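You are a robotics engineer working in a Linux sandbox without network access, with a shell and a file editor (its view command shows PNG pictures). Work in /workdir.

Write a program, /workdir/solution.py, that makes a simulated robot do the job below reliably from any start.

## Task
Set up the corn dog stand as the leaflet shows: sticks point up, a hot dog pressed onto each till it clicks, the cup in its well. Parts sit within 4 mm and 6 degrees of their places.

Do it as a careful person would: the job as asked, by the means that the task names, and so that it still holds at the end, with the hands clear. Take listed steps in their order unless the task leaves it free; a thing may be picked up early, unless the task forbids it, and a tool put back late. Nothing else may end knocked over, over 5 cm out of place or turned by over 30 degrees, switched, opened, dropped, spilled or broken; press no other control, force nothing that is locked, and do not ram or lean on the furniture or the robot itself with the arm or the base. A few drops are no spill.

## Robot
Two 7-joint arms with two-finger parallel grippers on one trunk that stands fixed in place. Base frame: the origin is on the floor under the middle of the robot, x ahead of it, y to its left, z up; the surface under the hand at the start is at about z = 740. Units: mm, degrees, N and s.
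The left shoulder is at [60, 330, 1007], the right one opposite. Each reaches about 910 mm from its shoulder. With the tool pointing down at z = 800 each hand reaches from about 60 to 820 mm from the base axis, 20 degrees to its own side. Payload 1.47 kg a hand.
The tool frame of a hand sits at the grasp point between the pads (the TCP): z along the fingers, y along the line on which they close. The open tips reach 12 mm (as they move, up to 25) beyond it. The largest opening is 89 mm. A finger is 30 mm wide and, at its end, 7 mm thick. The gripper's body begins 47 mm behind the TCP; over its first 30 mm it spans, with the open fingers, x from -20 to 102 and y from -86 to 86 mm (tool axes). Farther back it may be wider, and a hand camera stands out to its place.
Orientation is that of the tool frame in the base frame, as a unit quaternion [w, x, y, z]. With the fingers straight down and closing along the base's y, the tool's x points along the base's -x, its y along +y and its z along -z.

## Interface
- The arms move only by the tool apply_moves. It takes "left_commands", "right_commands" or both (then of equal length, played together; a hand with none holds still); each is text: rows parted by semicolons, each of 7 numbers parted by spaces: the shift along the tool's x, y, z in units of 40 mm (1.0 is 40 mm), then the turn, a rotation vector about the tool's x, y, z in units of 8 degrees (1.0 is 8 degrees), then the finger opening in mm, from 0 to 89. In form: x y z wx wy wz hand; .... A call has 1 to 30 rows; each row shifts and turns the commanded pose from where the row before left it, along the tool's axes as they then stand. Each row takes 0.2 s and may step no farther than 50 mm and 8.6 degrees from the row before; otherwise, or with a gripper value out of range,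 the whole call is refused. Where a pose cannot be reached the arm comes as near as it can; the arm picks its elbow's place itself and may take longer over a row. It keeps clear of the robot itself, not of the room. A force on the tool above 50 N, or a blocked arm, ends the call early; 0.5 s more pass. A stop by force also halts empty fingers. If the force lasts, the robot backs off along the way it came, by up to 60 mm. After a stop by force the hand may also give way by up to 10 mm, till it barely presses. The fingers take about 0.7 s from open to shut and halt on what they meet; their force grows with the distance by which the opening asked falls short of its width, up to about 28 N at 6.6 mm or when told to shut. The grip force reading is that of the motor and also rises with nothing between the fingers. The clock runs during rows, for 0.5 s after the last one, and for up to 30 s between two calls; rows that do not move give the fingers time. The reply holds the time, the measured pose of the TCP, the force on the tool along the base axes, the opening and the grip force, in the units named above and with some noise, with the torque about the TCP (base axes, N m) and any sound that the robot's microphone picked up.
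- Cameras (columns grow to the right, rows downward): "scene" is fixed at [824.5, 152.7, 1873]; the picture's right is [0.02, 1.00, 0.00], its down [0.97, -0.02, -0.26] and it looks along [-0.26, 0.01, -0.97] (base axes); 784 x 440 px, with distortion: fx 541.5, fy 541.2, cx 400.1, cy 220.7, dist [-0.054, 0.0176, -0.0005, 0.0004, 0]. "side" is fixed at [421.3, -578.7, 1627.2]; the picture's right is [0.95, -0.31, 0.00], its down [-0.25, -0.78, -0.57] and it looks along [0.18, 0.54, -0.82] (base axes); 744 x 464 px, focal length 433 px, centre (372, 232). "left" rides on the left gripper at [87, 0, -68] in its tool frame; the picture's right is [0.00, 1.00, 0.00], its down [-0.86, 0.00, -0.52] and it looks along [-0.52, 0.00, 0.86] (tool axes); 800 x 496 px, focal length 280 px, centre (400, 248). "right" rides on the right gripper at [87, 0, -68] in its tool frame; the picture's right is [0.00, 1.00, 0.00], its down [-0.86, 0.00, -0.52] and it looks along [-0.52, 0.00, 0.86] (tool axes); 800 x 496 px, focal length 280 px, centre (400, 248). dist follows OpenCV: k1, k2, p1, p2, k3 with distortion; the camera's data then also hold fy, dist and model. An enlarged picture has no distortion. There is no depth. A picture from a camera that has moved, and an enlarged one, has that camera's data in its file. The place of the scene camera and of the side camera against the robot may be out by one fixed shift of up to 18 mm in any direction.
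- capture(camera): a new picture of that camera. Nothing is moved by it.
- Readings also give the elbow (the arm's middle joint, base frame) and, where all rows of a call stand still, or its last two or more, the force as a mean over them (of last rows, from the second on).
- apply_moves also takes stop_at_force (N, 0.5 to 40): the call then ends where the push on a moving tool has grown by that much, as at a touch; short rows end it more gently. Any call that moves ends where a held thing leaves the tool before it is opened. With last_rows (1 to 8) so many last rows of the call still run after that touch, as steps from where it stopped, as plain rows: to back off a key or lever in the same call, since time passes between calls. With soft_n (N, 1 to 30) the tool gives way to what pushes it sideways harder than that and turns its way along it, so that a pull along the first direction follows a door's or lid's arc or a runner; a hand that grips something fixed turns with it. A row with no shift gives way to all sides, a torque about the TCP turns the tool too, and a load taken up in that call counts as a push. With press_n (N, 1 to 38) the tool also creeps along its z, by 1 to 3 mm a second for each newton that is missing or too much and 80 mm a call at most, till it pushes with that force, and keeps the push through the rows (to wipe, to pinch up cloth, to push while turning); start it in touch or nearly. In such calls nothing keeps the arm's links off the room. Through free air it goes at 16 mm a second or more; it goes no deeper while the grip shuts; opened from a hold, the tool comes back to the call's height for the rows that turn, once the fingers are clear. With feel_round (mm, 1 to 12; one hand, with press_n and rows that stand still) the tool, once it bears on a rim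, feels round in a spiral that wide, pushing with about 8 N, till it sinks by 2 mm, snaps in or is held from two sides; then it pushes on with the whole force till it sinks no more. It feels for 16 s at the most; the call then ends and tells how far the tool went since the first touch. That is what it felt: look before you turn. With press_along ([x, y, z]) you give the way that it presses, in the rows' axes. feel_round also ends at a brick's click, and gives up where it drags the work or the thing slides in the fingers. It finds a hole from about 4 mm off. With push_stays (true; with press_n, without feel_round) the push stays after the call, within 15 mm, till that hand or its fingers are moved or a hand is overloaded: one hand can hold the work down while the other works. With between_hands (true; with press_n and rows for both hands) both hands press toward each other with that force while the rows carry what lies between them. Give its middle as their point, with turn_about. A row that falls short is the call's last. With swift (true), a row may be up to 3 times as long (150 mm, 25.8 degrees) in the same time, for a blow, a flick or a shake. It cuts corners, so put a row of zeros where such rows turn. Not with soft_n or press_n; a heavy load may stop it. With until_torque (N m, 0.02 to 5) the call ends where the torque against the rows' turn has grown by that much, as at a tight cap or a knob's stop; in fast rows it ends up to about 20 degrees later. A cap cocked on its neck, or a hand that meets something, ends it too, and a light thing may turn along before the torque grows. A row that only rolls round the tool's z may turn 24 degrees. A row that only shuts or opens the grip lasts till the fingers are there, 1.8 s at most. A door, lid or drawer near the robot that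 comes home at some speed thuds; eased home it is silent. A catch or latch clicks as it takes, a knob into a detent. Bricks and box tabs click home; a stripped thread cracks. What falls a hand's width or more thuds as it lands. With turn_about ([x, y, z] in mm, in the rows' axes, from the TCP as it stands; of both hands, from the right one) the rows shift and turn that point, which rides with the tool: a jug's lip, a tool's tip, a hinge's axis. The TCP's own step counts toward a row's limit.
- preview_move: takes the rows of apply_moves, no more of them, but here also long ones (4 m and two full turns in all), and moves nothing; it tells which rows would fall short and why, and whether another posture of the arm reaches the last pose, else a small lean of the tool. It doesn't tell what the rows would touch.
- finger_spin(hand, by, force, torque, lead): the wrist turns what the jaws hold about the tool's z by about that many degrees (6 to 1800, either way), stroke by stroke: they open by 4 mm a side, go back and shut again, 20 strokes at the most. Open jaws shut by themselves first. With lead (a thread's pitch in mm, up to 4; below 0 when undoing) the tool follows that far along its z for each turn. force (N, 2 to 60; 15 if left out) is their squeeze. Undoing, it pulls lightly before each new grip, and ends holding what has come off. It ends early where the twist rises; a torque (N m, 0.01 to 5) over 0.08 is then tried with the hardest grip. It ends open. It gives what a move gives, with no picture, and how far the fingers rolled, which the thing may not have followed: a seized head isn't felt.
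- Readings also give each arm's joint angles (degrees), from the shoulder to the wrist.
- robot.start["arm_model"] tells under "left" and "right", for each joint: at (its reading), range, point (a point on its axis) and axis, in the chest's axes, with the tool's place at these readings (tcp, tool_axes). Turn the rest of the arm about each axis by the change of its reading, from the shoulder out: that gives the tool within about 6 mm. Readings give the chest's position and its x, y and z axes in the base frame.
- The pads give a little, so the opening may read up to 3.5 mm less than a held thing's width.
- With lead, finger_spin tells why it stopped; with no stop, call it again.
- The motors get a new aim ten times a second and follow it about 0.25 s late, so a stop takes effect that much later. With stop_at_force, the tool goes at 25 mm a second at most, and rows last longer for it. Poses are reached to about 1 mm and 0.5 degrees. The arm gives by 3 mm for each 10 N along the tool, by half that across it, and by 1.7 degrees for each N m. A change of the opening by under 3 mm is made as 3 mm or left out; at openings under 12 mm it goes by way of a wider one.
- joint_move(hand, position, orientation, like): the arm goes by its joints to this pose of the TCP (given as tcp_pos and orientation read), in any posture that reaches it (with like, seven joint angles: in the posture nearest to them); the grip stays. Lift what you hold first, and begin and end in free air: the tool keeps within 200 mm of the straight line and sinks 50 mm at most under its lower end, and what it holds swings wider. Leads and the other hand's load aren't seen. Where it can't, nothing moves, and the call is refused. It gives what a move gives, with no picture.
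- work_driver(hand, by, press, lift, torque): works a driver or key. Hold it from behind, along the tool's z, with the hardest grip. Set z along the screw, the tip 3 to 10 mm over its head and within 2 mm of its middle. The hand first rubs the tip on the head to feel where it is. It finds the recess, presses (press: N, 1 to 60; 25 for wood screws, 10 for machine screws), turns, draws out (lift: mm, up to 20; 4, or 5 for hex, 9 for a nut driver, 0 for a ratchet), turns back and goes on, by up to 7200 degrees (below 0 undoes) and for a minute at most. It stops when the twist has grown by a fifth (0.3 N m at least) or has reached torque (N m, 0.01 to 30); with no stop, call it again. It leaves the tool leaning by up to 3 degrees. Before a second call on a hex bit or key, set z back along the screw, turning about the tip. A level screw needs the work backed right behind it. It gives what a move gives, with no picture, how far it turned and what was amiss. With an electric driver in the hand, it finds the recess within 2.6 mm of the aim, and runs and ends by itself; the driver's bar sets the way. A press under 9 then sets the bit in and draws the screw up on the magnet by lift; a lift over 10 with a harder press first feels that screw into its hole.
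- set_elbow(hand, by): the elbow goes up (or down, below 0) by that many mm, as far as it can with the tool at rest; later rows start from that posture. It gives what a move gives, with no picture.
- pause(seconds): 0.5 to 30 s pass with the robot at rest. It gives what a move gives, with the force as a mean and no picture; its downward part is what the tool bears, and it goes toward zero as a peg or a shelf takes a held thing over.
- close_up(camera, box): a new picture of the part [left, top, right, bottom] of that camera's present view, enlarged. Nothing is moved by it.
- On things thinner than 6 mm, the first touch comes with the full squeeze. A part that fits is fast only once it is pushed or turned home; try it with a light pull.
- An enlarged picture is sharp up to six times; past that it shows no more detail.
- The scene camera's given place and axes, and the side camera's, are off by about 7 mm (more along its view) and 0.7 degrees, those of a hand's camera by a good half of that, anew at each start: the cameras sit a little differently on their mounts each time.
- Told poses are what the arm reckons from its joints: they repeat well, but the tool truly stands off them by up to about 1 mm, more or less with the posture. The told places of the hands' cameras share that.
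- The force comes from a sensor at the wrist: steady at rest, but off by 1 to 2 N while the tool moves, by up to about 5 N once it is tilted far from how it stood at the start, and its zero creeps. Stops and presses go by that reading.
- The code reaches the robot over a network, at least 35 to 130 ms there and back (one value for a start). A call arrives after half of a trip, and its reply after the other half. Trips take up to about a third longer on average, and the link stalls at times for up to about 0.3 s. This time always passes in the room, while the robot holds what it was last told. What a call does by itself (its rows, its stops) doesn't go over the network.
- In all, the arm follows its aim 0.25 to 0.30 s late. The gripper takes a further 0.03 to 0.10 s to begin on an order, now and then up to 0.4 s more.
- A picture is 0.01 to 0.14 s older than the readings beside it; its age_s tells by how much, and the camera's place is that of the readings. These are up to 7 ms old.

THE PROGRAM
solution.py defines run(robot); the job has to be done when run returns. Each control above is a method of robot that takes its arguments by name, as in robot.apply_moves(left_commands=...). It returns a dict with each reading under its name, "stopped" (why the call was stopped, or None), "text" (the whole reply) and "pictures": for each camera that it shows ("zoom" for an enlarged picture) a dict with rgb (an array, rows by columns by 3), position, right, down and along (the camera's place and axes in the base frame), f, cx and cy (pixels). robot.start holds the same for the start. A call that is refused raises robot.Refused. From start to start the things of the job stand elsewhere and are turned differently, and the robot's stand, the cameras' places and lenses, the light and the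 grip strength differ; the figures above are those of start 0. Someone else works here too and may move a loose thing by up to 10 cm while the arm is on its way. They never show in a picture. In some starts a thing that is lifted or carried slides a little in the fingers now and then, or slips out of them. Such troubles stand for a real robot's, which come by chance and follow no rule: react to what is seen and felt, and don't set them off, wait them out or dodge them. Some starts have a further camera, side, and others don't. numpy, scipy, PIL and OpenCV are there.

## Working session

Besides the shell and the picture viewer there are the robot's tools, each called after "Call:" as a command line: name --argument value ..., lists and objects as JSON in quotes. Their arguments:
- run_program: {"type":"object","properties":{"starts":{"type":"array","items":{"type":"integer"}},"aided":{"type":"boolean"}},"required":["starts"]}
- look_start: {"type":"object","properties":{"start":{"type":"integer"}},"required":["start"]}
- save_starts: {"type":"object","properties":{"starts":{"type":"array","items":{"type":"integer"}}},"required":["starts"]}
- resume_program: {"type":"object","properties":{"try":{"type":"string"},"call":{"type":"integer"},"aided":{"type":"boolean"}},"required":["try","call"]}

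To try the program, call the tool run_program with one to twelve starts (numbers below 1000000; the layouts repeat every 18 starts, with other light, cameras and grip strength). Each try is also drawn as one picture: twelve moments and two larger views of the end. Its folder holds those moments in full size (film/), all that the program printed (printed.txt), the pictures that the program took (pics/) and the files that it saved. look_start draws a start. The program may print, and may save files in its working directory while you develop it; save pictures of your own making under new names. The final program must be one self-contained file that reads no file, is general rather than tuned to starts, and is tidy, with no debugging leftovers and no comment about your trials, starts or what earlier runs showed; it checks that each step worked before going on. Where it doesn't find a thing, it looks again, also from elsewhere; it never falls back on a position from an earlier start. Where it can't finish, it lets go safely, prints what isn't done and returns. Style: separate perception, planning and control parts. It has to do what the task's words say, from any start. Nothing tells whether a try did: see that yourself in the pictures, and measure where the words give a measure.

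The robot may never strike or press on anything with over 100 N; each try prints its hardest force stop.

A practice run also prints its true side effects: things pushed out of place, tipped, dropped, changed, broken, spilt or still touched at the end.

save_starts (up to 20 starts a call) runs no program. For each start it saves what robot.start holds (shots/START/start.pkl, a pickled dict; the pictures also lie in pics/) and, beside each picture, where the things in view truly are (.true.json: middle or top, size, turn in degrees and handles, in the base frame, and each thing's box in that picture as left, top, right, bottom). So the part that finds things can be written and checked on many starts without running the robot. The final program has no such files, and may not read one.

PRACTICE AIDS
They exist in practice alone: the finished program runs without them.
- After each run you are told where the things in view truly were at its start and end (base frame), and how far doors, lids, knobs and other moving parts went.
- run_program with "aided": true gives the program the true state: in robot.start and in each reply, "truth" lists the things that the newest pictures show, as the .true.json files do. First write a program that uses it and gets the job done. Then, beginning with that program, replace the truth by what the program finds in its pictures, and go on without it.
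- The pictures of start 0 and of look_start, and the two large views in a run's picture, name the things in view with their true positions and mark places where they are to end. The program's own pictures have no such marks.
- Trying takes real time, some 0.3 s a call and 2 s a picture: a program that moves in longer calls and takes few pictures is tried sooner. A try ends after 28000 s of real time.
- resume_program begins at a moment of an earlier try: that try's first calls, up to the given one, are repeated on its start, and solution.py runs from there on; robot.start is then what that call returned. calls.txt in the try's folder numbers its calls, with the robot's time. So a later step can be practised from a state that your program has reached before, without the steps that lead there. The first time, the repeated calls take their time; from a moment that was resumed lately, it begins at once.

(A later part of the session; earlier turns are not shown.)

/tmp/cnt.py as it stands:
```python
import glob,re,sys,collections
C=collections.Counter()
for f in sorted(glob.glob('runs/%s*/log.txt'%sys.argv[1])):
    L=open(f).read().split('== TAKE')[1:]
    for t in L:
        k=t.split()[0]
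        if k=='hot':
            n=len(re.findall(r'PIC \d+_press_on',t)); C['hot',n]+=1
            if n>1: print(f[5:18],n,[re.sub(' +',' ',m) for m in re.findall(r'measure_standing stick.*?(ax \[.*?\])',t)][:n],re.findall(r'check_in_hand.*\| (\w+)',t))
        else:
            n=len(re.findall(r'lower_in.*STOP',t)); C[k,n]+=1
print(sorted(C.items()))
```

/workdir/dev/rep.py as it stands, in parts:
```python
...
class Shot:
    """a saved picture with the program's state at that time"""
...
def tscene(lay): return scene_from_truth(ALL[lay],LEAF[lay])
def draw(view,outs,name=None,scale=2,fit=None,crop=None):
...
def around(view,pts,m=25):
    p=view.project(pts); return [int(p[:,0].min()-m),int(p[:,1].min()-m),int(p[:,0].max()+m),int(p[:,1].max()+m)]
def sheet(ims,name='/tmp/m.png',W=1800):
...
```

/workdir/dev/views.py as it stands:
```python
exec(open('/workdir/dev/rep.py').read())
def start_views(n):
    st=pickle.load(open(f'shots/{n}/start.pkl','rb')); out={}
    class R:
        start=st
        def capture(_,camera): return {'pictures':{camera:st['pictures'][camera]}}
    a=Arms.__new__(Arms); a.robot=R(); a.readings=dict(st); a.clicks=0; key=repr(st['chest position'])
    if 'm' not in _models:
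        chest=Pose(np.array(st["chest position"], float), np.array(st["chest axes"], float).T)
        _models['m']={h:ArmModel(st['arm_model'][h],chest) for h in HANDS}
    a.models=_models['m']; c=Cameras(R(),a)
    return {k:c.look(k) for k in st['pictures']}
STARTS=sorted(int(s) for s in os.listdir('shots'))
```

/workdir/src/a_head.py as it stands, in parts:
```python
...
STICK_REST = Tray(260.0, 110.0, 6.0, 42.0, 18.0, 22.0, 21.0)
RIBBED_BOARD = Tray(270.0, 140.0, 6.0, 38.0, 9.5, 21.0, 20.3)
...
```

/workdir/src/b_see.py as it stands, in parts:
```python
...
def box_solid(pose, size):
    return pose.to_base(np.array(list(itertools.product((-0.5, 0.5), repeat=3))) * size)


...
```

Call:
run_program --starts '[104,106,109,110,111,112,113,114,115]'

```text
start 104: the program ran to its end; ended at 523 s after 317 calls; force stops 0; side effects: none; picture: runs/025_start104/film.png
truly, at the start (base frame, mm): skewer block middle [593.0, -104.0, 758.0], turned -89.0 degrees; pointed stick middle [637.0, 171.0, 761.0], turned -176.0 degrees; pointed stick middle [680.0, 174.0, 761.0], turned -176.0 degrees; pointed stick middle [723.0, 177.0, 761.0], turned -176.0 degrees; pointed stick middle [766.0, 179.0, 761.0], turned -176.0 degrees; pointed stick middle [809.0, 182.0, 761.0], turned -176.0 degrees; pointed stick middle [852.0, 185.0, 761.0], turned -176.0 degrees; dipping cup middle [857.0, -226.0, 805.0], turned -169.0 degrees; hot dog middle [501.0, -409.0, 760.0], turned 177.0 degrees; hot dog middle [544.0, -413.0, 760.0], turned 177.0 degrees; hot dog middle [587.0, -417.0, 760.0], turned 177.0 degrees; hot dog middle [629.0, -421.0, 760.0], turned 177.0 degrees; hot dog middle [672.0, -425.0, 760.0], turned 177.0 degrees; hot dog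 middle [715.0, -428.0, 760.0], turned 177.0 degrees
truly, at the end (base frame, mm): skewer block middle [593.0, -104.0, 758.0], turned -89.0 degrees; pointed stick middle [594.0, -179.0, 821.0], turned -88.0 degrees; pointed stick middle [594.0, -131.0, 821.0], turned -95.0 degrees; pointed stick middle [593.0, -89.0, 821.0], turned -37.0 degrees; pointed stick middle [592.0, -43.0, 821.0], turned -60.0 degrees; pointed stick middle [593.0, 6.0, 821.0], turned -96.0 degrees; pointed stick middle [589.0, 53.0, 821.0], turned -74.0 degrees; dipping cup middle [597.0, -242.0, 817.0], turned -113.0 degrees; hot dog middle [589.0, 56.0, 895.0], turned 0.0 degrees; hot dog middle [595.0, 7.0, 895.0], turned 13.0 degrees; hot dog middle [592.0, -46.0, 895.0], turned 111.0 degrees; hot dog middle [594.0, -92.0, 895.0], turned 52.0 degrees; hot dog middle [595.0, -129.0, 895.0], turned 111.0 degrees; hot dog middle [594.0, -179.0, 895.0], turned 112.0 degrees
519 stand [4.1 5.3 5.1 5.4 4.1 1.5] 13
519 The stand is set up.

start 106: the program ran to its end; ended at 511 s after 306 calls; force stops 0; side effects: none; picture: runs/025_start106/film.png
truly, at the start (base frame, mm): skewer block middle [604.0, 85.0, 758.0], turned 88.0 degrees; pointed stick middle [466.0, 363.0, 761.0], turned -162.0 degrees; pointed stick middle [507.0, 376.0, 761.0], turned -162.0 degrees; pointed stick middle [548.0, 389.0, 761.0], turned -162.0 degrees; pointed stick middle [589.0, 402.0, 761.0], turned -162.0 degrees; pointed stick middle [630.0, 415.0, 761.0], turned -162.0 degrees; pointed stick middle [671.0, 427.0, 761.0], turned -162.0 degrees; dipping cup middle [712.0, 91.0, 805.0], turned -176.0 degrees; hot dog middle [426.0, -186.0, 760.0], turned 175.0 degrees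; hot dog middle [468.0, -191.0, 760.0], turned 175.0 degrees; hot dog middle [511.0, -196.0, 760.0], turned 175.0 degrees; hot dog middle [554.0, -202.0, 760.0], turned 175.0 degrees; hot dog middle [596.0, -207.0, 760.0], turned 175.0 degrees; hot dog middle [639.0, -212.0, 760.0], turned 175.0 degrees; ribbed board middle [532.0, -199.0, 750.0], turned -97.0 degrees; stick rest middle [568.0, 395.0, 751.0], turned -73.0 degrees
truly, at the end (base frame, mm): skewer block middle [604.0, 85.0, 758.0], turned 88.0 degrees; pointed stick middle [602.0, -70.0, 821.0], turned -93.0 degrees; pointed stick middle [602.0, -23.0, 821.0], turned -92.0 degrees; pointed stick middle [601.0, 21.0, 821.0], turned -97.0 degrees; pointed stick middle [605.0, 69.0, 821.0], turned -92.0 degrees; pointed stick middle [607.0, 115.0, 821.0], turned -102.0 degrees; pointed stick middle [608.0, 161.0, 821.0], turned -110.0 degrees; dipping cup middle [609.0, 221.0, 817.0], turned 167.0 degrees; hot dog middle [609.0, 163.0, 895.0], turned 56.0 degrees; hot dog middle [609.0, 116.0, 895.0], turned 19.0 degrees; hot dog middle [607.0, 71.0, 895.0], turned 54.0 degrees; hot dog middle [598.0, 19.0, 895.0], turned 6.0 degrees; hot dog middle [603.0, -20.0, 895.0], turned -1.0 degrees; hot dog middle [605.0, -70.0, 895.0], turned -2.0 degrees; muffin middle [425.0, -780.0, 756.0], turned -40.0 degrees; muffin middle [510.0, -770.0, 756.0], turned 10.0 degrees
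503 stand [4.1 4.5 5.2 4.4 4.5 4.5] 13
503 The stand is set up.

start 109: the program ran to its end; ended at 545 s after 325 calls; force stops 0; side effects: none; picture: runs/025_start109/film.png
truly, at the start (base frame, mm): skewer block middle [721.0, 38.0, 758.0], turned -73.0 degrees; pointed stick middle [593.0, 342.0, 761.0], turned 178.0 degrees; pointed stick middle [636.0, 340.0, 761.0], turned 178.0 degrees; pointed stick middle [679.0, 339.0, 761.0], turned 178.0 degrees; pointed stick middle [722.0, 337.0, 761.0], turned 178.0 degrees; pointed stick middle [765.0, 336.0, 761.0], turned 178.0 degrees; pointed stick middle [808.0, 334.0, 761.0], turned 178.0 degrees; dipping cup middle [511.0, -111.0, 805.0], turned -170.0 degrees; hot dog middle [573.0, -246.0, 760.0], turned -176.0 degrees; hot dog middle [616.0, -245.0, 760.0], turned -176.0 degrees; hot dog middle [659.0, -244.0, 760.0], turned -176.0 degrees; hot dog middle [702.0, -243.0, 760.0], turned -176.0 degrees; hot dog middle [745.0, -242.0, 760.0], turned -176.0 degrees; hot dog middle [788.0, -241.0, 760.0], turned -176.0 degrees; ribbed board middle [681.0, -243.0, 750.0], turned -89.0 degrees
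truly, at the end (base frame, mm): skewer block middle [721.0, 38.0, 758.0], turned -73.0 degrees; pointed stick middle [744.0, -32.0, 821.0], turned -76.0 degrees; pointed stick middle [731.0, 11.0, 821.0], turned -77.0 degrees; pointed stick middle [715.0, 52.0, 821.0], turned -71.0 degrees; pointed stick middle [705.0, 99.0, 821.0], turned -84.0 degrees; pointed stick middle [691.0, 144.0, 821.0], turned -91.0 degrees; pointed stick middle [677.0, 188.0, 821.0], turned -113.0 degrees; dipping cup middle [761.0, -93.0, 817.0], turned -180.0 degrees; hot dog middle [679.0, 190.0, 895.0], turned 30.0 degrees; hot dog middle [693.0, 145.0, 895.0], turned 18.0 degrees; hot dog middle [707.0, 100.0, 895.0], turned 16.0 degrees; hot dog middle [714.0, 50.0, 895.0], turned 17.0 degrees; hot dog middle [734.0, 12.0, 895.0], turned 2.0 degrees; hot dog middle [746.0, -31.0, 895.0], turned 2.0 degrees; muffin middle [525.0, -830.0, 756.0], turned -40.0 degrees
480 Setback: the cup isn't where it was.
541 stand [5.1 4.4 4.3 4.5 4.8 5. ] 13
541 The stand is set up.

start 110: the program ran to its end; ended at 508 s after 315 calls; force stops 0; side effects: none; picture: runs/025_start110/film.png
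truly, at the start (base frame, mm): skewer block middle [531.0, -86.0, 758.0], turned 1.0 degrees; pointed stick middle [415.0, 245.0, 761.0], turned 180.0 degrees; pointed stick middle [458.0, 245.0, 761.0], turned 180.0 degrees; pointed stick middle [501.0, 245.0, 761.0], turned 180.0 degrees; pointed stick middle [544.0, 245.0, 761.0], turned 180.0 degrees; pointed stick middle [587.0, 245.0, 761.0], turned 180.0 degrees; pointed stick middle [630.0, 244.0, 761.0], turned 180.0 degrees; dipping cup middle [705.0, -294.0, 805.0], turned -167.0 degrees; hot dog middle [368.0, -350.0, 760.0], turned -179.0 degrees; hot dog middle [411.0, -351.0, 760.0], turned -179.0 degrees; hot dog middle [454.0, -352.0, 760.0], turned -179.0 degrees; hot dog middle [497.0, -353.0, 760.0], turned -179.0 degrees; hot dog middle [540.0, -354.0, 760.0], turned -179.0 degrees; hot dog middle [583.0, -355.0, 760.0], turned -179.0 degrees; stick rest middle [523.0, 245.0, 751.0], turned -90.0 degrees; ribbed board middle [476.0, -353.0, 750.0], turned -91.0 degrees
truly, at the end (base frame, mm): skewer block middle [531.0, -86.0, 758.0], turned 1.0 degrees; pointed stick middle [606.0, -82.0, 821.0], turned -88.0 degrees; pointed stick middle [560.0, -87.0, 821.0], turned -58.0 degrees; pointed stick middle [513.0, -88.0, 821.0], turned -81.0 degrees; pointed stick middle [466.0, -87.0, 821.0], turned -95.0 degrees; pointed stick middle [422.0, -86.0, 821.0], turned -68.0 degrees; pointed stick middle [375.0, -88.0, 821.0], turned -90.0 degrees; dipping cup middle [668.0, -84.0, 817.0], turned 5.0 degrees; hot dog middle [606.0, -80.0, 895.0], turned 62.0 degrees; hot dog middle [559.0, -90.0, 895.0], turned 61.0 degrees; hot dog middle [511.0, -91.0, 895.0], turned 52.0 degrees; hot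 dog middle [463.0, -87.0, 895.0], turned -18.0 degrees; hot dog middle [422.0, -84.0, 895.0], turned -37.0 degrees; hot dog middle [375.0, -87.0, 895.0], turned -37.0 degrees; muffin middle [375.0, -880.0, 756.0], turned -40.0 degrees; muffin middle [460.0, -870.0, 756.0], turned 10.0 degrees
135 Setback: the stick isn't where it was.
505 stand [1.6 4.6 4.5 4.6 4.3 4.9] 13
505 The stand is set up.

start 111: the program ran to its end; ended at 700 s after 452 calls; force stops 0; side effects: none; picture: runs/025_start111/film.png
truly, at the start (base frame, mm): skewer block middle [469.0, -47.0, 758.0], turned -121.0 degrees; pointed stick middle [423.0, 311.0, 761.0], turned 158.0 degrees; pointed stick middle [463.0, 295.0, 761.0], turned 158.0 degrees; pointed stick middle [503.0, 278.0, 761.0], turned 158.0 degrees; pointed stick middle [543.0, 262.0, 761.0], turned 158.0 degrees; pointed stick middle [583.0, 246.0, 761.0], turned 158.0 degrees; pointed stick middle [622.0, 230.0, 761.0], turned 158.0 degrees; dipping cup middle [667.0, -65.0, 805.0], turned -75.0 degrees; hot dog middle [428.0, -387.0, 760.0], turned -162.0 degrees; hot dog middle [470.0, -375.0, 760.0], turned -162.0 degrees; hot dog middle [511.0, -363.0, 760.0], turned -162.0 degrees; hot dog middle [553.0, -352.0, 760.0], turned -162.0 degrees; hot dog middle [594.0, -340.0, 760.0], turned -162.0 degrees; hot dog middle [635.0, -328.0, 760.0], turned -162.0 degrees; ribbed board middle [532.0, -358.0, 750.0], turned -74.0 degrees; stick rest middle [523.0, 270.0, 751.0], turned -112.0 degrees
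truly, at the end (base frame, mm): skewer block middle [469.0, -47.0, 758.0], turned -121.0 degrees; pointed stick middle [428.0, -111.0, 821.0], turned -118.0 degrees; pointed stick middle [456.0, -72.0, 821.0], turned -125.0 degrees; pointed stick middle [477.0, -30.0, 821.0], turned -112.0 degrees; pointed stick middle [552.0, 87.0, 821.0], turned -114.0 degrees; pointed stick middle [500.0, 5.0, 821.0], turned -54.0 degrees; pointed stick middle [528.0, 45.0, 821.0], turned -9.0 degrees; dipping cup middle [397.0, -164.0, 817.0], turned 9.0 degrees; hot dog middle [554.0, 88.0, 895.0], turned 7.0 degrees; hot dog middle [531.0, 45.0, 895.0], turned -22.0 degrees; hot dog middle [499.0, 3.0, 895.0], turned -24.0 degrees; hot dog middle [477.0, -28.0, 895.0], turned -5.0 degrees; hot dog middle [458.0, -73.0, 895.0], turned -21.0 degrees; hot dog middle [427.0, -110.0, 895.0], turned -5.0 degrees; muffin middle [375.0, -930.0, 756.0], turned -40.0 degrees
112 Setback: the stick isn't where it was.
476 Setback: the hot dog doesn't go in.
500 stand [5.  3.8] 8
695 stand [4.8 4.1 4.6 4.5 5.4 2. ] 13
695 The stand is set up.

start 112: the program ran to its end; ended at 609 s after 350 calls; force stops 0; side effects: none; picture: runs/025_start112/film.png
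truly, at the start (base frame, mm): skewer block middle [652.0, 105.0, 758.0], turned 2.0 degrees; pointed stick middle [581.0, 371.0, 761.0], turned -173.0 degrees; pointed stick middle [624.0, 376.0, 761.0], turned -173.0 degrees; pointed stick middle [667.0, 381.0, 761.0], turned -173.0 degrees; pointed stick middle [710.0, 386.0, 761.0], turned -173.0 degrees; pointed stick middle [752.0, 391.0, 761.0], turned -173.0 degrees; pointed stick middle [795.0, 396.0, 761.0], turned -173.0 degrees; dipping cup middle [767.0, -48.0, 805.0], turned 85.0 degrees; hot dog middle [487.0, -195.0, 760.0], turned -173.0 degrees; hot dog middle [530.0, -192.0, 760.0], turned -173.0 degrees; hot dog middle [573.0, -188.0, 760.0], turned -173.0 degrees; hot dog middle [616.0, -185.0, 760.0], turned -173.0 degrees; hot dog middle [659.0, -181.0, 760.0], turned -173.0 degrees; hot dog middle [702.0, -178.0, 760.0], turned -173.0 degrees; ribbed board middle [594.0, -186.0, 750.0], turned -85.0 degrees
truly, at the end (base frame, mm): skewer block middle [652.0, 105.0, 758.0], turned 2.0 degrees; pointed stick middle [727.0, 107.0, 821.0], turned -66.0 degrees; pointed stick middle [683.0, 107.0, 821.0], turned -67.0 degrees; pointed stick middle [633.0, 103.0, 821.0], turned -60.0 degrees; pointed stick middle [589.0, 104.0, 821.0], turned -68.0 degrees; pointed stick middle [541.0, 100.0, 821.0], turned -95.0 degrees; pointed stick middle [496.0, 99.0, 821.0], turned -96.0 degrees; dipping cup middle [789.0, 109.0, 817.0], turned 22.0 degrees; hot dog middle [727.0, 107.0, 895.0], turned 64.0 degrees; hot dog middle [685.0, 108.0, 895.0], turned 30.0 degrees; hot dog middle [631.0, 101.0, 895.0], turned 12.0 degrees; hot dog middle [589.0, 107.0, 895.0], turned 22.0 degrees; hot dog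 middle [538.0, 100.0, 895.0], turned -19.0 degrees; hot dog middle [495.0, 99.0, 895.0], turned -27.0 degrees; muffin middle [525.0, -830.0, 756.0], turned -40.0 degrees
603 stand [1.9 4.8 5.1 4.3 5.6 1.1] 13
603 The stand is set up.

start 113: the program ran to its end; ended at 510 s after 318 calls; force stops 0; side effects: none; picture: runs/025_start113/film.png
truly, at the start (base frame, mm): skewer block middle [547.0, 85.0, 758.0], turned 173.0 degrees; pointed stick middle [456.0, 338.0, 761.0], turned -171.0 degrees; pointed stick middle [498.0, 345.0, 761.0], turned -171.0 degrees; pointed stick middle [541.0, 352.0, 761.0], turned -171.0 degrees; pointed stick middle [583.0, 358.0, 761.0], turned -171.0 degrees; pointed stick middle [626.0, 365.0, 761.0], turned -171.0 degrees; pointed stick middle [668.0, 372.0, 761.0], turned -171.0 degrees; dipping cup middle [627.0, -75.0, 805.0], turned 99.0 degrees; hot dog middle [418.0, -212.0, 760.0], turned 160.0 degrees; hot dog middle [458.0, -229.0, 760.0], turned 160.0 degrees; hot dog middle [498.0, -245.0, 760.0], turned 160.0 degrees; hot dog middle [538.0, -262.0, 760.0], turned 160.0 degrees; hot dog middle [577.0, -278.0, 760.0], turned 160.0 degrees; hot dog middle [617.0, -295.0, 760.0], turned 160.0 degrees; ribbed board middle [518.0, -254.0, 750.0], turned -113.0 degrees
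truly, at the end (base frame, mm): skewer block middle [547.0, 84.0, 758.0], turned 173.0 degrees; pointed stick middle [703.0, 66.0, 821.0], turned -67.0 degrees; pointed stick middle [656.0, 73.0, 821.0], turned -87.0 degrees; pointed stick middle [608.0, 79.0, 821.0], turned -76.0 degrees; pointed stick middle [564.0, 80.0, 821.0], turned -78.0 degrees; pointed stick middle [519.0, 89.0, 821.0], turned -92.0 degrees; pointed stick middle [471.0, 94.0, 821.0], turned 56.0 degrees; dipping cup middle [410.0, 100.0, 817.0], turned 113.0 degrees; hot dog middle [705.0, 66.0, 895.0], turned 12.0 degrees; hot dog middle [657.0, 76.0, 895.0], turned 53.0 degrees; hot dog middle [607.0, 81.0, 895.0], turned 63.0 degrees; hot dog middle [563.0, 77.0, 895.0], turned 73.0 degrees; hot dog middle [521.0, 91.0, 895.0], turned 74.0 degrees; hot dog middle [470.0, 96.0, 895.0], turned 15.0 degrees; muffin middle [425.0, -780.0, 756.0], turned -40.0 degrees; muffin middle [510.0, -770.0, 756.0], turned 10.0 degrees
152 Setback: the stick isn't where it was.
503 stand [5.4 5.8 5.9 3.8 5.2 4.5] 13
503 The stand is set up.

start 114: the program ran to its end; ended at 487 s after 303 calls; force stops 0; side effects: none; picture: runs/025_start114/film.png
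truly, at the start (base frame, mm): skewer block middle [507.0, -48.0, 758.0], turned -83.0 degrees; pointed stick middle [545.0, 266.0, 761.0], turned 171.0 degrees; pointed stick middle [588.0, 259.0, 761.0], turned 171.0 degrees; pointed stick middle [630.0, 252.0, 761.0], turned 171.0 degrees; pointed stick middle [673.0, 245.0, 761.0], turned 171.0 degrees; pointed stick middle [715.0, 239.0, 761.0], turned 171.0 degrees; pointed stick middle [758.0, 232.0, 761.0], turned 171.0 degrees; dipping cup middle [716.0, -59.0, 805.0], turned 109.0 degrees; hot dog middle [449.0, -406.0, 760.0], turned -175.0 degrees; hot dog middle [492.0, -404.0, 760.0], turned -175.0 degrees; hot dog middle [535.0, -403.0, 760.0], turned -175.0 degrees; hot dog middle [578.0, -401.0, 760.0], turned -175.0 degrees; hot dog middle [620.0, -399.0, 760.0], turned -175.0 degrees; hot dog middle [663.0, -397.0, 760.0], turned -175.0 degrees; ribbed board middle [556.0, -402.0, 750.0], turned -88.0 degrees
truly, at the end (base frame, mm): skewer block middle [507.0, -48.0, 758.0], turned -83.0 degrees; pointed stick middle [515.0, -123.0, 821.0], turned -82.0 degrees; pointed stick middle [513.0, -76.0, 821.0], turned -108.0 degrees; pointed stick middle [503.0, -31.0, 821.0], turned -124.0 degrees; pointed stick middle [487.0, 107.0, 821.0], turned -138.0 degrees; dipping cup middle [829.0, 134.0, 769.0], turned 26.0 degrees; hot dog middle [484.0, 108.0, 895.0], turned 8.0 degrees; hot dog middle [495.0, 66.0, 895.0], turned 6.0 degrees; hot dog middle [503.0, 18.0, 895.0], turned 7.0 degrees; hot dog middle [501.0, -31.0, 895.0], turned 8.0 degrees; hot dog middle [515.0, -75.0, 895.0], turned 53.0 degrees; hot dog middle [513.0, -124.0, 895.0], turned 138.0 degrees; ribbed board middle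 [556.0, -402.0, 750.0], turned -88.0 degrees
454 Setback: the right arm was stopped on its way (stopped (right hand): the held thing left the tool; the command
484 Not finished: the cup can't be found standing on the table. Not set in: 0 stick(s), 0 hot dog(s), 1 cup(s); no

start 115: the program ran to its end; ended at 560 s after 335 calls; force stops 0; side effects: none; picture: runs/025_start115/film.png
truly, at the start (base frame, mm): skewer block middle [609.0, 57.0, 758.0], turned -4.0 degrees; pointed stick middle [590.0, 352.0, 761.0], turned 165.0 degrees; pointed stick middle [632.0, 341.0, 761.0], turned 165.0 degrees; pointed stick middle [673.0, 330.0, 761.0], turned 165.0 degrees; pointed stick middle [715.0, 319.0, 761.0], turned 165.0 degrees; pointed stick middle [756.0, 308.0, 761.0], turned 165.0 degrees; pointed stick middle [798.0, 297.0, 761.0], turned 165.0 degrees; dipping cup middle [673.0, -94.0, 805.0], turned -27.0 degrees; hot dog middle [549.0, -392.0, 760.0], turned -162.0 degrees; hot dog middle [590.0, -380.0, 760.0], turned -162.0 degrees; hot dog middle [631.0, -368.0, 760.0], turned -162.0 degrees; hot dog middle [673.0, -356.0, 760.0], turned -162.0 degrees; hot dog middle [714.0, -345.0, 760.0], turned -162.0 degrees; hot dog middle [755.0, -333.0, 760.0], turned -162.0 degrees; ribbed board middle [652.0, -362.0, 750.0], turned -74.0 degrees
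truly, at the end (base frame, mm): skewer block middle [609.0, 57.0, 758.0], turned -4.0 degrees; pointed stick middle [685.0, 51.0, 821.0], turned -86.0 degrees; pointed stick middle [637.0, 54.0, 821.0], turned -82.0 degrees; pointed stick middle [592.0, 61.0, 821.0], turned -73.0 degrees; pointed stick middle [545.0, 60.0, 821.0], turned -71.0 degrees; pointed stick middle [499.0, 64.0, 821.0], turned -77.0 degrees; pointed stick middle [457.0, 68.0, 821.0], turned 56.0 degrees; dipping cup middle [747.0, 49.0, 817.0], turned -16.0 degrees; hot dog middle [686.0, 49.0, 895.0], turned 9.0 degrees; hot dog middle [635.0, 52.0, 895.0], turned -37.0 degrees; hot dog middle [592.0, 63.0, 895.0], turned -34.0 degrees; hot dog middle [543.0, 58.0, 895.0], turned -25.0 degrees; hot dog middle [499.0, 63.0, 895.0], turned -33.0 degrees; hot dog middle [459.0, 68.0, 895.0], turned -36.0 degrees; muffin middle [475.0, -880.0, 756.0], turned -40.0 degrees
472 Setback: the right arm finds no way.
496 Setback: the cup isn't in the fingers.
556 stand [4.6 2.8 4.6 4.7 5.  3.5] 13
556 The stand is set up.
```

```bash
cd /workdir && for r in 114 115; do n=$(grep -n "TAKE cup" runs/025_start$r/log.txt | head -1 | cut -d: -f1); sed -n "$((n)),$((n+42))p" runs/025_start$r/log.txt | grep -v "find_\|PIC.*overv" | cut -c1-230 | sed 's/  */ /g' | head -32; echo; done; python /tmp/cnt.py 025
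```

```text
== TAKE cup right [717.2 -56.4 805.1] cost 0.1 lean 60 foot [51. 0. 90.3]
 271 440.9 fingers<take r [ 547.6 -181.9 937.5] F [ 0.2 -0.5 -0.3] w 88.4 0.1 
 272 443.0 J travel<take r [716.4 -58.1 903.6] F [-0.1 -0.2 -0.1] w 88.4 0.1 
 273 PIC 066_take right
 . measure_cup cup mid [716.4 -57.7 806.1] ax [-0. 0. 57.] g1.00 50/74 8/11 6/11 56/60 v[-1.2 -1.1 1. -0. -0. 0. ] 
 274 444.0 take<take_or_move r [715.9 -58.1 905.3] F [ 0.1 -0.1 0.1] w 88.4 0.1 
 275 447.0 take<take_or_move r [716. -58.4 844.2] F [-0.2 0. 0.5] w 88.4 0.1 
 276 448.4 fingers<take r [716.2 -58.3 844.5] F [-0.1 0.1 0.5] w 56.8 27.0 
 277 PIC 067_take right
 . check_in_hand cup mid [716.8 -57.5 807.6] ax [-0. -0. 57.] g1.00 | False 43/49 11/11 4/9 0/0 v[ 0.3 -0. 1.5 -0.1 -0.1 0.3] 
 278 451.2 take<take_or_move r [715.8 -57.5 905.1] F [-0.1 -0.1 -1.2] w 56.8 27.2 
 279 452.4 J travel<bring_near r [696.1 -91.8 975.1] F [ 0. 0. -1.3] w 56.8 28.4 
 280 454.0 J travel<bring_near r [ 578.5 -168.7 951.5] F [ 0.2 -1.2 -0.5] w 0.0 22.5 ODDSTOP stopped (right hand): the held thing left the tool; the commanded pose is now the measured one thud
Setback: the right arm was stopped on its way (stopped (right hand): the held thing left the tool; the commanded pose is now the measured one).
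 281 456.3 fingers<let_go r [ 578.7 -166.2 950.6] F [-0. -0.1 0.1] w 67.3 0.1 
 282 457.9 let_go<empty_hands r [ 570. -193.1 999.2] F [-0.2 0.1 0. ] w 67.3 0.0 
 283 460.1 J travel<park r [ 340.5 -621.9 1072.4] F [-0.3 -0.4 -0.2] w 67.3 0.1 
 284 PIC 068_fixed_views scene
 285 PIC 069_fixed_views scene
 286 PIC 070_fixed_views side
 287 466.1 J travel<hand_views l [ 486.4 32.2 1047.3] F [-0.6 0.3 -0.7] w 20.1 0.0 
 288 468.3 fingers<hand_views l [ 485.8 31.6 1047.3] F [-0.4 0.6 -0.5] w 88.8 0.0 
 289 PIC 071_hand_views left
 290 470.3 J travel<hand_views l [ 476.3 254.7 1047.1] F [-0.2 0.6 -0.3] w 88.8 0.0 
 291 PIC 072_hand_views left
 292 472.6 J travel<hand_views l [ 665.7 231.1 1047.3] F [-0.3 0.1 -0.7] w 88.8 0.1 
 293 PIC 073_hand_views left
 294 475.1 J travel<park l [ 340.2 620.8 1072.2] F [-0.4 0.6 -0.2] w 88.8 0.2 
 295 478.0 J travel<hand_views r [ 494.3 -49.9 1058.2] F [-0.8 0.9 0.2] w 67.3 0.1 
 296 480.2 fingers<hand_views r [ 493.9 -48.6 1058.4] F [-0.9 0.8 0.2] w 88.8 0.1 
 297 PIC 074_hand_views right
 298 482.1 J travel<hand_views r [ 471.2 -273. 1057.9] F [-1.1 0.6 -0.5] w 88.8 0.1 

== TAKE cup right [673.3 -93.7 804.6] cost 4.4 lean 40 foot [78.1 0. 67.6]
 290 485.8 fingers<take r [ 340.8 -620.7 1072. ] F [-0.4 -0.5 -0.1] w 88.8 0.0 
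 291 487.7 J travel<take r [673.3 -94.3 902. ] F [-0.4 0. -0.5] w 88.8 0.1 
 292 PIC 070_take right
 . measure_cup cup mid [673.7 -94.4 804.9] ax [-0. 0. 57.] g1.00 56/59 0/0 10/11 0/0 v[ 0.1 -0.8 0.4 -0. -0. 0. ] 
 293 488.7 take<take_or_move r [672.6 -97.1 903.9] F [ 0. -1.1 -0.4] w 88.8 0.1 
 294 491.8 take<take_or_move r [673.6 -96. 843.5] F [ 0. -0.8 0. ] w 88.8 0.1 
 295 493.7 fingers<take r [673.4 -95.9 843.6] F [-0.2 -0.8 0. ] w 56.4 27.6 
 296 PIC 071_take right
 . check_in_hand cup mid [674. -94.4 807.7] ax [-0. 0. 57.] g1.00 | False 45/48 10/11 5/6 0/0 v[ 0.1 -0.1 2.7 0. -0. -0.1] 
 297 495.7 take<take_or_move r [672.9 -95.1 902.7] F [-0.2 -0.8 -0.2] w 0.0 19.9 ODDSTOP stopped in row 5 (right hand): the held thing left the tool; the commanded pose is now the measured one 
Setback: the cup isn't in the fingers.
 298 497.3 fingers<let_go r [673. -94.6 902.5] F [-0. -1. -0.2] w 67.2 0.0 
 299 498.9 let_go<empty_hands r [ 661.5 -136. 938.6] F [-0.2 -1.2 0.5] w 67.2 0.0 
 300 501.0 J travel<park r [ 340.4 -620.8 1071.8] F [ 0.3 -0.9 -0.4] w 67.2 0.1 
 301 PIC 072_fixed_views scene
 302 504.8 J travel<examine_cup r [611.8 -71.6 968.5] F [ 0.1 -0.9 -0.1] w 67.2 0.0 
 303 506.0 fingers<examine_cup r [611.5 -72. 968.6] F [ 0. -0.7 -0.3] w 88.8 0.1 
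 304 PIC 073_examine_cup right
 . measure_cup cup mid [672.8 -94. 805.2] ax [-0. -0. 57.] g1.00 0/0 0/0 0/0 51/60 v[ 0.5 -1.2 0.2 0. -0. 0. ] 
 305 510.3 J travel<park r [ 340.2 -621.1 1072.3] F [-0.1 -1.5 -0.4] w 88.8 0.1 
== TAKE cup right [672.8 -94. 805.2] cost 4.3 lean 40 foot [78.1 0. 67.6]
 306 514.6 J travel<take r [672.5 -96.3 903.5] F [ 0.2 -0.7 -0.1] w 88.8 0.0 
 307 PIC 074_take right
 . measure_cup cup mid [673.5 -93.5 805.2] ax [-0. 0. 57.] g1.00 54/60 0/0 11/11 0/0 v[ 0.9 0.2 0.1 -0. -0. 0. ] 
 308 516.4 take<take_or_move r [673.2 -94.6 903.2] F [-0.1 -0.6 -0.4] w 88.8 0.0 
 309 519.4 take<take_or_move r [672.7 -95.1 843.7] F [ 0.5 -0.9 0.1] w 88.8 0.0 
 310 521.3 fingers<take r [672.8 -94.6 844. ] F [-0. -1.2 -0.1] w 56.4 27.7 
 311 PIC 075_take right
 . check_in_hand cup mid [673.1 -93.6 805.5] ax [ 0. 0. 57.] g1.00 | True 45/48 6/11 6/8 0/0 v[-0.1 -0. 0.2 0.2 0. 0.2] 
 312 523.1 take<take_or_move r [672.9 -95.6 903.3] F [ 0.2 -1.5 -1.8] w 56.4 27.2 
 313 525.8 J travel<bring_near r [745.9 46. 935.2] F [ 0.3 -0.8 -1.8] w 56.4 28.0 

025_start111/ 4 ['ax [-0. -0. 57.]', 'ax [-0. -0. 57.]', 'ax [-0. -0. 57.]', 'ax [-0. -0. 57.]'] ['True', 'True', 'True', 'True', 'True']
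[(('cup', 0), 3), (('cup', 1), 8), (('hot', 1), 54), (('hot', 4), 1), (('stick', 0), 4), (('stick', 1), 48), (('stick', 2), 1), (('stick', 3), 4), (('stick', 8), 1)]
```

View /workdir/runs/025_start114/film.png

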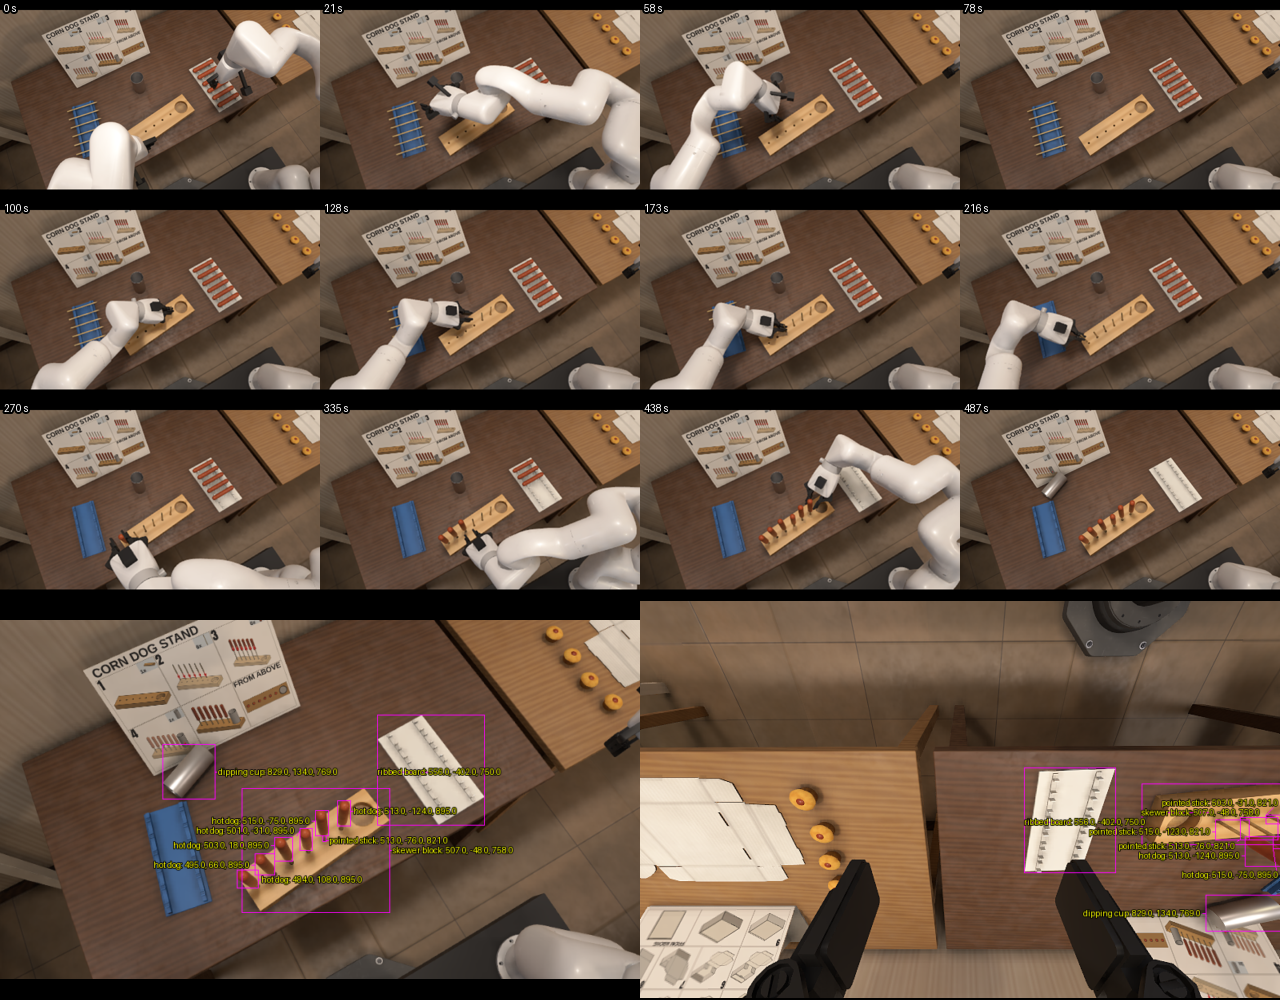

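```bash
cd /workdir && cat dev/drop.py; for r in 110 111 113; do n=$(grep -n "stick isn't where" runs/025_start$r/log.txt | head -1 | cut -d: -f1); sed -n "$((n-8)),$((n+60))p" runs/025_start$r/log.txt | grep "TAKE\|measure_stray\|measure_lying None\|Setback" | cut -c1-150 | sed 's/  */ /g'; echo; done; n=$(grep -n "doesn't go in" runs/025_start111/log.txt | head -1 | cut -d: -f1); sed -n "$((n-95)),$((n))p" runs/025_start111/log.txt | grep -v " J \|fingers" | cut -c1-170 | sed 's/  */ /g'
```

```text
# ---- development: let go of carried parts on purpose, to practise the recovery ----
_DROP={STICK:0.3,HOT_DOG:0.3,CUP:0.0}; _MOST=4
_drops=[]; _rng=[]
_travel=Workplace.travel
def _tr(self,hand,posture,pose=None):
    if not _rng: _rng.append(np.random.default_rng(int(_rob.start['pictures']['scene']['rgb'].sum())%100000))
    r=_rng[0]
    if hand in self.loads and _sys._getframe(2).f_code.co_name=='bring_near' and self.has_load(hand) and self.arms.pose(hand).p[2]<pose.p[2]+300 and np.linalg.norm(self.arms.pose(hand).p-pose.p)>130:
        kind=self.loads[hand].kind
        if r.random()<_DROP[kind] and _drops.count(kind)<_MOST/2:
            path=self.planner.path(hand,posture,self.arms.width(hand),self.loads[hand])
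            if path:
                _drops.append(kind); Q=[self.arms.posture(hand)]+path; u=r.random()*len(path)*0.98; i=int(u); q=Q[i]+(u-i)*(Q[i+1]-Q[i]); m=self.arms.models[hand]
                for s in path[:i]+[q]: self.arms.swing(hand,s)
                d=m.pose(Q[i+1]).p-m.pose(q).p; d=d*min(1,60/max(np.linalg.norm(d),1))/3@self.arms.pose(hand).R/40
                w=2*kind.radius+14
                rows=';'.join('%.3f %.3f %.3f 0 0 0 %.0f'%(*(d*k),o) for k,o in ((1,0),(1,w),(1,w),(0,w),(0,w),(0,0),(0,0),(0,0),(0,0),(0,0)))
                _L('!! DROP',kind.name,self.held(hand).middle); self.arms.note(_rob.apply_moves(**{hand+'_commands':rows}))
    return _travel(self,hand,posture,pose)
Workplace.travel=_tr
== TAKE stick left [501.3 245.9 760.6] cost 0.4 lean 40 foot [65.1 0. 74.7]
 . measure_lying None 12/74 4/11 6/11 0/0 v[ 0.1 -2.8 -0.1 2.7 0. -0.1] 
Setback: the stick isn't where it was.
== TAKE stick left [528.7 95.2 760.5] cost 1.9 lean 32 foot [72.1 0. 63.7]
== TAKE stick left [559.4 126.4 760.5] cost 2.0 lean 32 foot [63.6 0. 58.4]

== TAKE stick left [428.9 324.8 761.1] cost 0.4 lean 40 foot [72.8 0. 81.1]
 . measure_lying None 64/74 1/11 6/11 0/0 v[ 0.1 -0.3 3.3 0. 0. 0.9] 
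Setback: the stick isn't where it was.
== TAKE stick left [423.2 310.7 760.3] cost 0.6 lean 40 foot [65.1 0. 76.6]
== TAKE stick left [463.2 294.1 760.6] cost 0.5 lean 40 foot [65.1 0. 74.7]

== TAKE stick left [541.1 351.7 760.9] cost 0.5 lean 40 foot [65.1 -0. 74.7]
 . measure_lying None 14/74 0/11 8/11 0/0 v[ 0. 2.5 -0.3 0. -0. -0. ] 
Setback: the stick isn't where it was.
== TAKE stick left [566.2 246.3 760.8] cost 0.8 lean 40 foot [65.1 0. 74.7]
== TAKE stick left [600.3 272.4 760.7] cost 1.2 lean 32 foot [72.1 -0. 63.7]

 236 375.2 press_on<set_in r [510.3 51.8 999.3] F [-0.3 -0.1 -1. ] w 20.1 28.0 
 237 PIC 062_press_on right
 . measure_standing stick mid [525.6 45. 821.7] ax [-0. 0. 57.] g1.01 65/80 0/0 22/22 0/0 v[-0. 0.1 -0. -0.3 -0.4 0.8] 
 238 376.7 press_on<set_in r [510.5 51.3 988.8] F [ 0. 0.1 -0.7] w 20.1 28.1 
 239 378.7 press_on<set_in r [509.9 51.6 964. ] F [ 0.2 -0.1 -0.5] w 20.1 27.8 
 240 382.2 press_on<set_in r [511.1 50.8 918. ] F [-0.3 0.1 1.2] w 20.1 27.6 STOP 15 
 241 384.6 push_till_click<press_on r [511.2 51.4 916.7] F [0.1 0. 1.6] w 20.1 27.5 STOP 9 snap
 242 385.4 press_on<set_in r [510.1 49.9 916.7] F [1.8 1.5 0.1] w 20.1 28.0 
 244 388.2 let_go<press_on r [461.6 68.4 935.6] F [-0.3 -0.3 -0.5] w 29.9 0.1 
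== TAKE hot dog right [ 510.8 -362.9 759.6] cost 2.0 lean 40 foot [47.5 -0. 61.7]
 248 PIC 063_take right
 . measure_lying hot dog mid [ 510. -362.1 759.5] ax [-16. 55. -0.] g0.98 66/74 11/11 10/11 0/0 v[-0.1 -0.5 1. -0. -0. -0.7] 
 249 397.5 take<take_or_move r [ 507.2 -349.4 836.9] F [-0.3 0. -0.3] w 29.9 0.0 
 250 400.6 take<take_or_move r [ 506.3 -349. 775.4] F [-0.3 -0.2 -0.4] w 29.9 0.1 
 252 PIC 064_take right
 . check_in_hand hot dog mid [ 510.3 -362.4 759.5] ax [-16. 55. -0.] g0.92 | True 51/57 10/11 2/2 0/0 v[-0. -0.3 -0.3 0. 0. -2.4] 
 253 403.9 take<take_or_move r [ 506.1 -348.9 836.4] F [-0.4 0. -0.4] w 20.4 27.2 
 256 PIC 065_bring_near right
 . measure_block [469.5 -47.4 776.2] -121.5 | 1.00 
 . check_in_hand hot dog mid [518.2 -88.6 989.3] ax [ 0. -0. 57.] g0.94 | True 36/42 11/11 0/0 0/0 v[-0. 0.5 0.2 0. 0. 2.9] 
 257 409.8 press_on<set_in r [510.3 -7.5 991.6] F [ 0.3 0. -0.9] w 20.4 27.7 
 258 PIC 066_press_on right
 . measure_standing stick mid [502.2 6.2 821.2] ax [-0. -0. 57.] g1.01 88/98 0/0 22/22 0/0 v[ 0. 0.2 0. -0.1 -0. 1.1] 
 259 411.2 press_on<set_in r [509.8 -7.4 980.8] F [ 0.2 0.5 -1. ] w 20.4 27.7 
 260 412.6 press_on<set_in r [510. -7. 974.1] F [0. 0.3 0.6] w 20.4 28.1 STOP 4 
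 261 413.7 press_on<set_in r [509. -7.1 992. ] F [ 0. 0.6 -0.5] w 20.4 27.6 
 264 PIC 067_bring_near right
 . measure_block [469.6 -46.9 776.3] -121.4 | 1.00 
 . check_in_hand hot dog mid [518.8 -87.1 988.1] ax [ 0. 0. 57.] g0.95 | True 36/44 9/11 0/0 0/0 v[-0. 0. -0.5 -0.1 0. 0.4] 
 269 PIC 068_look_from_side left
 . measure_block [468.6 -46.2 775.5] -121.5 | 0.98 
 . measure_in_hand hot dog mid [520. -88.3 989.1] ax [ 0. -0. 57.] g0.98 79/83 20/22 6/11 0/0 v[-1.9 -0.1 0.5 -0.1 -0.2 3. ] 
 . measure_block [468.6 -46.2 775.5] -121.5 | 0.98 
 273 431.5 press_on<set_in r [509. -5.7 992.3] F [ 0. 0.7 -1.1] w 20.4 27.8 
 274 PIC 069_press_on right
 . measure_standing stick mid [502.1 6.4 821.4] ax [-0. -0. 57.] g1.01 146/156 0/0 33/33 0/0 v[-0. 0.2 0.1 -0.2 -0.2 0.9] 
 275 433.1 press_on<set_in r [508.4 -5.7 980.3] F [ 0.2 0.1 -0.7] w 20.4 27.7 
 276 434.4 press_on<set_in r [508.3 -5.5 974.5] F [-0.3 0.5 0.7] w 20.4 27.5 STOP 4 
 277 435.4 press_on<set_in r [508.9 -5.9 991.2] F [-0.2 0.1 -0.9] w 20.4 28.0 
 279 PIC 070_bring_near right
 . measure_block [469.8 -46.7 776.3] -121.5 | 1.00 
 . check_in_hand hot dog mid [519.6 -86.9 988.8] ax [ 0. 0. 57.] g0.97 | True 29/35 10/11 0/0 0/0 v[ 0. -0.3 0.1 -0. -0. -0.4] 
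 283 PIC 071_look_from_side left
 . measure_block [468.7 -46.7 775.4] -121.5 | 0.99 
 . measure_in_hand hot dog mid [519. -85.7 988.2] ax [ 0. 0. 57.] g0.98 78/87 21/22 8/11 0/0 v[ 0.3 0.1 -0.9 -0. 0.2 0.9] 
 . measure_block [468.7 -46.7 775.4] -121.5 | 0.99 
 287 450.3 press_on<set_in r [509.4 -6.2 992. ] F [ 0.1 0.3 -1. ] w 20.4 27.6 
 288 PIC 072_press_on right
 . measure_standing stick mid [502.2 6.3 821.4] ax [-0. -0. 57.] g1.01 149/156 0/0 33/33 0/0 v[-0. 0.3 0.1 -0.4 -0.3 1. ] 
 289 451.8 press_on<set_in r [510.4 -8.8 981.3] F [ 0. 0.4 -0.6] w 20.4 28.0 
 290 453.2 press_on<set_in r [510.4 -8.8 974.2] F [0.4 0.4 0.6] w 20.4 28.2 STOP 4 
 291 454.2 press_on<set_in r [510.2 -8.9 993.3] F [-0.2 0.5 -1.1] w 20.4 27.9 
 293 PIC 073_bring_near right
 . measure_block [469.4 -46.9 776.2] -121.6 | 1.00 
 . check_in_hand hot dog mid [519.2 -86.2 989.1] ax [ 0. 0. 57.] g0.99 | True 27/35 11/11 0/0 0/0 v[ 0. -0.3 0.5 -0. -0. 0.3] 
 297 PIC 074_look_from_side left
 . measure_block [468.4 -46.5 775.5] -121.6 | 0.98 
 . measure_in_hand hot dog mid [519.7 -87.2 989.5] ax [ 0. -0. 57.] g0.98 75/81 21/22 6/11 0/0 v[-1.8 0.3 1.1 0.1 -0.2 -0. ] 
 . measure_block [468.4 -46.5 775.5] -121.6 | 0.98 
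 301 471.6 press_on<set_in r [508.8 -4.3 991.8] F [-0.1 0.2 -0.7] w 20.1 27.7 
 302 PIC 075_press_on right
 . measure_standing stick mid [502.1 6.2 821.5] ax [-0. -0. 57.] g1.01 147/156 0/0 33/33 0/0 v[-0. 0.2 0.3 -0.2 -0.3 0.6] 
 303 473.1 press_on<set_in r [507.2 -3. 979.8] F [ 0.4 0.1 -1. ] w 20.1 27.9 
 304 474.5 press_on<set_in r [507.6 -2.4 974.5] F [-0.1 0.1 0.6] w 20.1 27.7 STOP 4 
 305 475.5 press_on<set_in r [507. -3.2 991. ] F [ 0.3 0.2 -0.8] w 20.1 27.5 
Setback: the hot dog doesn't go in.
```

```bash
cd /workdir && grep "foot_evidence\|measure_lying\|PIC.*\(rods_on\|with_foot\)\|Setback\|TAKE hot" runs/025_start111/log.txt | cut -c1-140 | sed 's/  */ /g; s/ \. //' | awk '/TAKE hot/{print;next} /rods_on|with_foot|Setback/{print;next} /foot_ev/{printf "%s ",$2;next} {if(NR<60)print}' | head -70
```

```text
 16 PIC 007_rods_on_tray right
measure_lying hot dog mid [ 510.8 -362.9 759.9] ax [-16. 55. -0.] g0.99 67/74 11/11 10/11 0/0 v[-0.4 1.1 0.8 -0.3 -0. -1. ]
0.00  18 PIC 008_with_foot_first right
0.00  21 PIC 009_with_foot_first right
0.45 measure_lying hot dog mid [ 510.8 -362.9 759.6] ax [-16. 55. -0.] g0.99 67/74 11/11 10/11 0/0 v[-0.3 0. 0. -0. -0. 0.1]
measure_lying hot dog mid [ 552.3 -351.2 759.9] ax [-16. 55. -0.] g1.00 66/74 11/11 9/11 0/0 v[-0.4 -0.9 1.2 -0.2 -0. -0.1] 
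0.00 0.00 0.09  24 PIC 010_with_foot_first right
-0.45  27 PIC 011_with_foot_first right
0.01 measure_lying hot dog mid [ 552.9 -352.9 759.5] ax [ 16. -55. 0.] g1.00 67/74 11/11 11/11 0/0 v[-0.4 -0.1 1.8 0. 0. 0.1]
measure_lying hot dog mid [ 469.2 -374.6 759.9] ax [-16. 55. -0.] g0.99 73/74 11/11 9/11 0/0 v[-0.4 1.7 2.9 -0.3 -0. -1. ] 
0.00 -0.45 0.35 -0.45 0.00  31 PIC 012_with_foot_first right
-0.45  34 PIC 013_with_foot_first right
-0.74 measure_lying hot dog mid [ 469.6 -376.4 759.5] ax [ 16. -55. 0.] g0.99 73/74 11/11 11/11 0/0 v[-0.3 0.1 1.8 0. 0. 0. ]
measure_lying hot dog mid [ 594.1 -339.4 760.1] ax [-16. 55. -0.] g0.96 74/74 11/11 9/11 0/0 v[-0.2 -0.7 1.1 1.8 -0. -3.6] 
0.00 0.00 0.00 -0.45 -0.64 -0.45 -1.21 measure_lying hot dog mid [ 594.7 -341.1 760. ] ax [ 16. -55. 0.] g0.96 73/74 11/11 11/11 0/0 v[-0.1 -0.1 1.8 0. -0. -0.7]
measure_lying hot dog mid [ 429.7 -386.9 760.6] ax [-16. 55. -0.] g1.11 62/71 3/4 7/11 0/0 v[ 0.3 1.3 -5.7 -0.2 -0. 11. ] 
0.00 0.00 0.00 -0.45 0.00 -0.45 -1.47 measure_lying None 64/71 5/11 1/3 0/0 v[ 0. -0.1 -0.8 -0.1 0. 1.9] 
measure_lying hot dog mid [ 634.9 -327.7 760.1] ax [-16. 55. -0.] g1.04 62/74 9/11 5/11 0/0 v[-0.2 -3.4 1.7 -0.2 -0. 3.5] 
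0.00 0.00 0.00 -0.45 0.00 0.00 0.00  40 PIC 014_with_foot_first right
-0.45  42 PIC 015_with_foot_first right
-0.89 measure_lying hot dog mid [ 637.9 -327.8 760.5] ax [ 16. -55. -0.] g1.10 69/74 6/11 5/11 0/0 v[ 0.5 -2.9 0.9 -0.1 -0. 6.9] 
 55 PIC 020_rods_on_tray left
-2.50 -2.00 -1.50 -2.33 0.33  57 PIC 021_with_foot_first left
-2.67 -1.67 -0.50 Setback: the stick isn't where it was.
 69 PIC 027_rods_on_tray left
-2.33 -2.17 -2.00 -2.17 -1.50 -1.67 == TAKE hot dog right [ 429.7 -386.9 760.6] cost 2.2 lean 40 foot [55.2 0. 68.1]
== TAKE hot dog right [ 469.6 -376.4 759.5] cost 1.9 lean 32 foot [61.1 -0. 58.4]
== TAKE hot dog right [ 510.8 -362.9 759.6] cost 2.0 lean 40 foot [47.5 -0. 61.7]
Setback: the hot dog doesn't go in.
 322 PIC 079_rods_on_tray right
0.00  324 PIC 080_with_foot_first right
-0.45  326 PIC 081_with_foot_first right
-0.45 0.00 -0.45 -0.40  328 PIC 082_with_foot_first right
-0.45 0.00 -0.45 -0.38 -0.45 0.00 -0.45 0.17 -0.45  330 PIC 083_with_foot_first right
-0.45 == TAKE hot dog right [ 511.1 -368.5 759.5] cost 1.7 lean 40 foot [47.5 0. 61.7]
== TAKE hot dog right [ 552.4 -352.9 759.8] cost 1.4 lean 40 foot [55.2 0. 68.1]
== TAKE hot dog right [ 593.8 -341.1 759.9] cost 1.5 lean 40 foot [55.2 -0. 68.1]
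== TAKE hot dog right [ 633.9 -329.9 760.4] cost 1.9 lean 40 foot [55.2 0. 68.1]
```

```bash
cd /workdir && cat > /tmp/a.py <<'E'
exec(open('/workdir/dev/views.py').read())
ims=[]
for n in (7,8,9,12,13,20):
    s=Shot('025_start111',n); v=s.view; T=tscene(3); t=T.trays[RIBBED_BOARD if n<20 else STICK_REST]
    im=draw(v,[],scale=2,crop=around(v,box_solid(t,[290,190,40]),5)); ims.append(im[:640,:900])
sheet(ims)
E
OMP_NUM_THREADS=1 python /tmp/a.py
```

```text
(no output)
```

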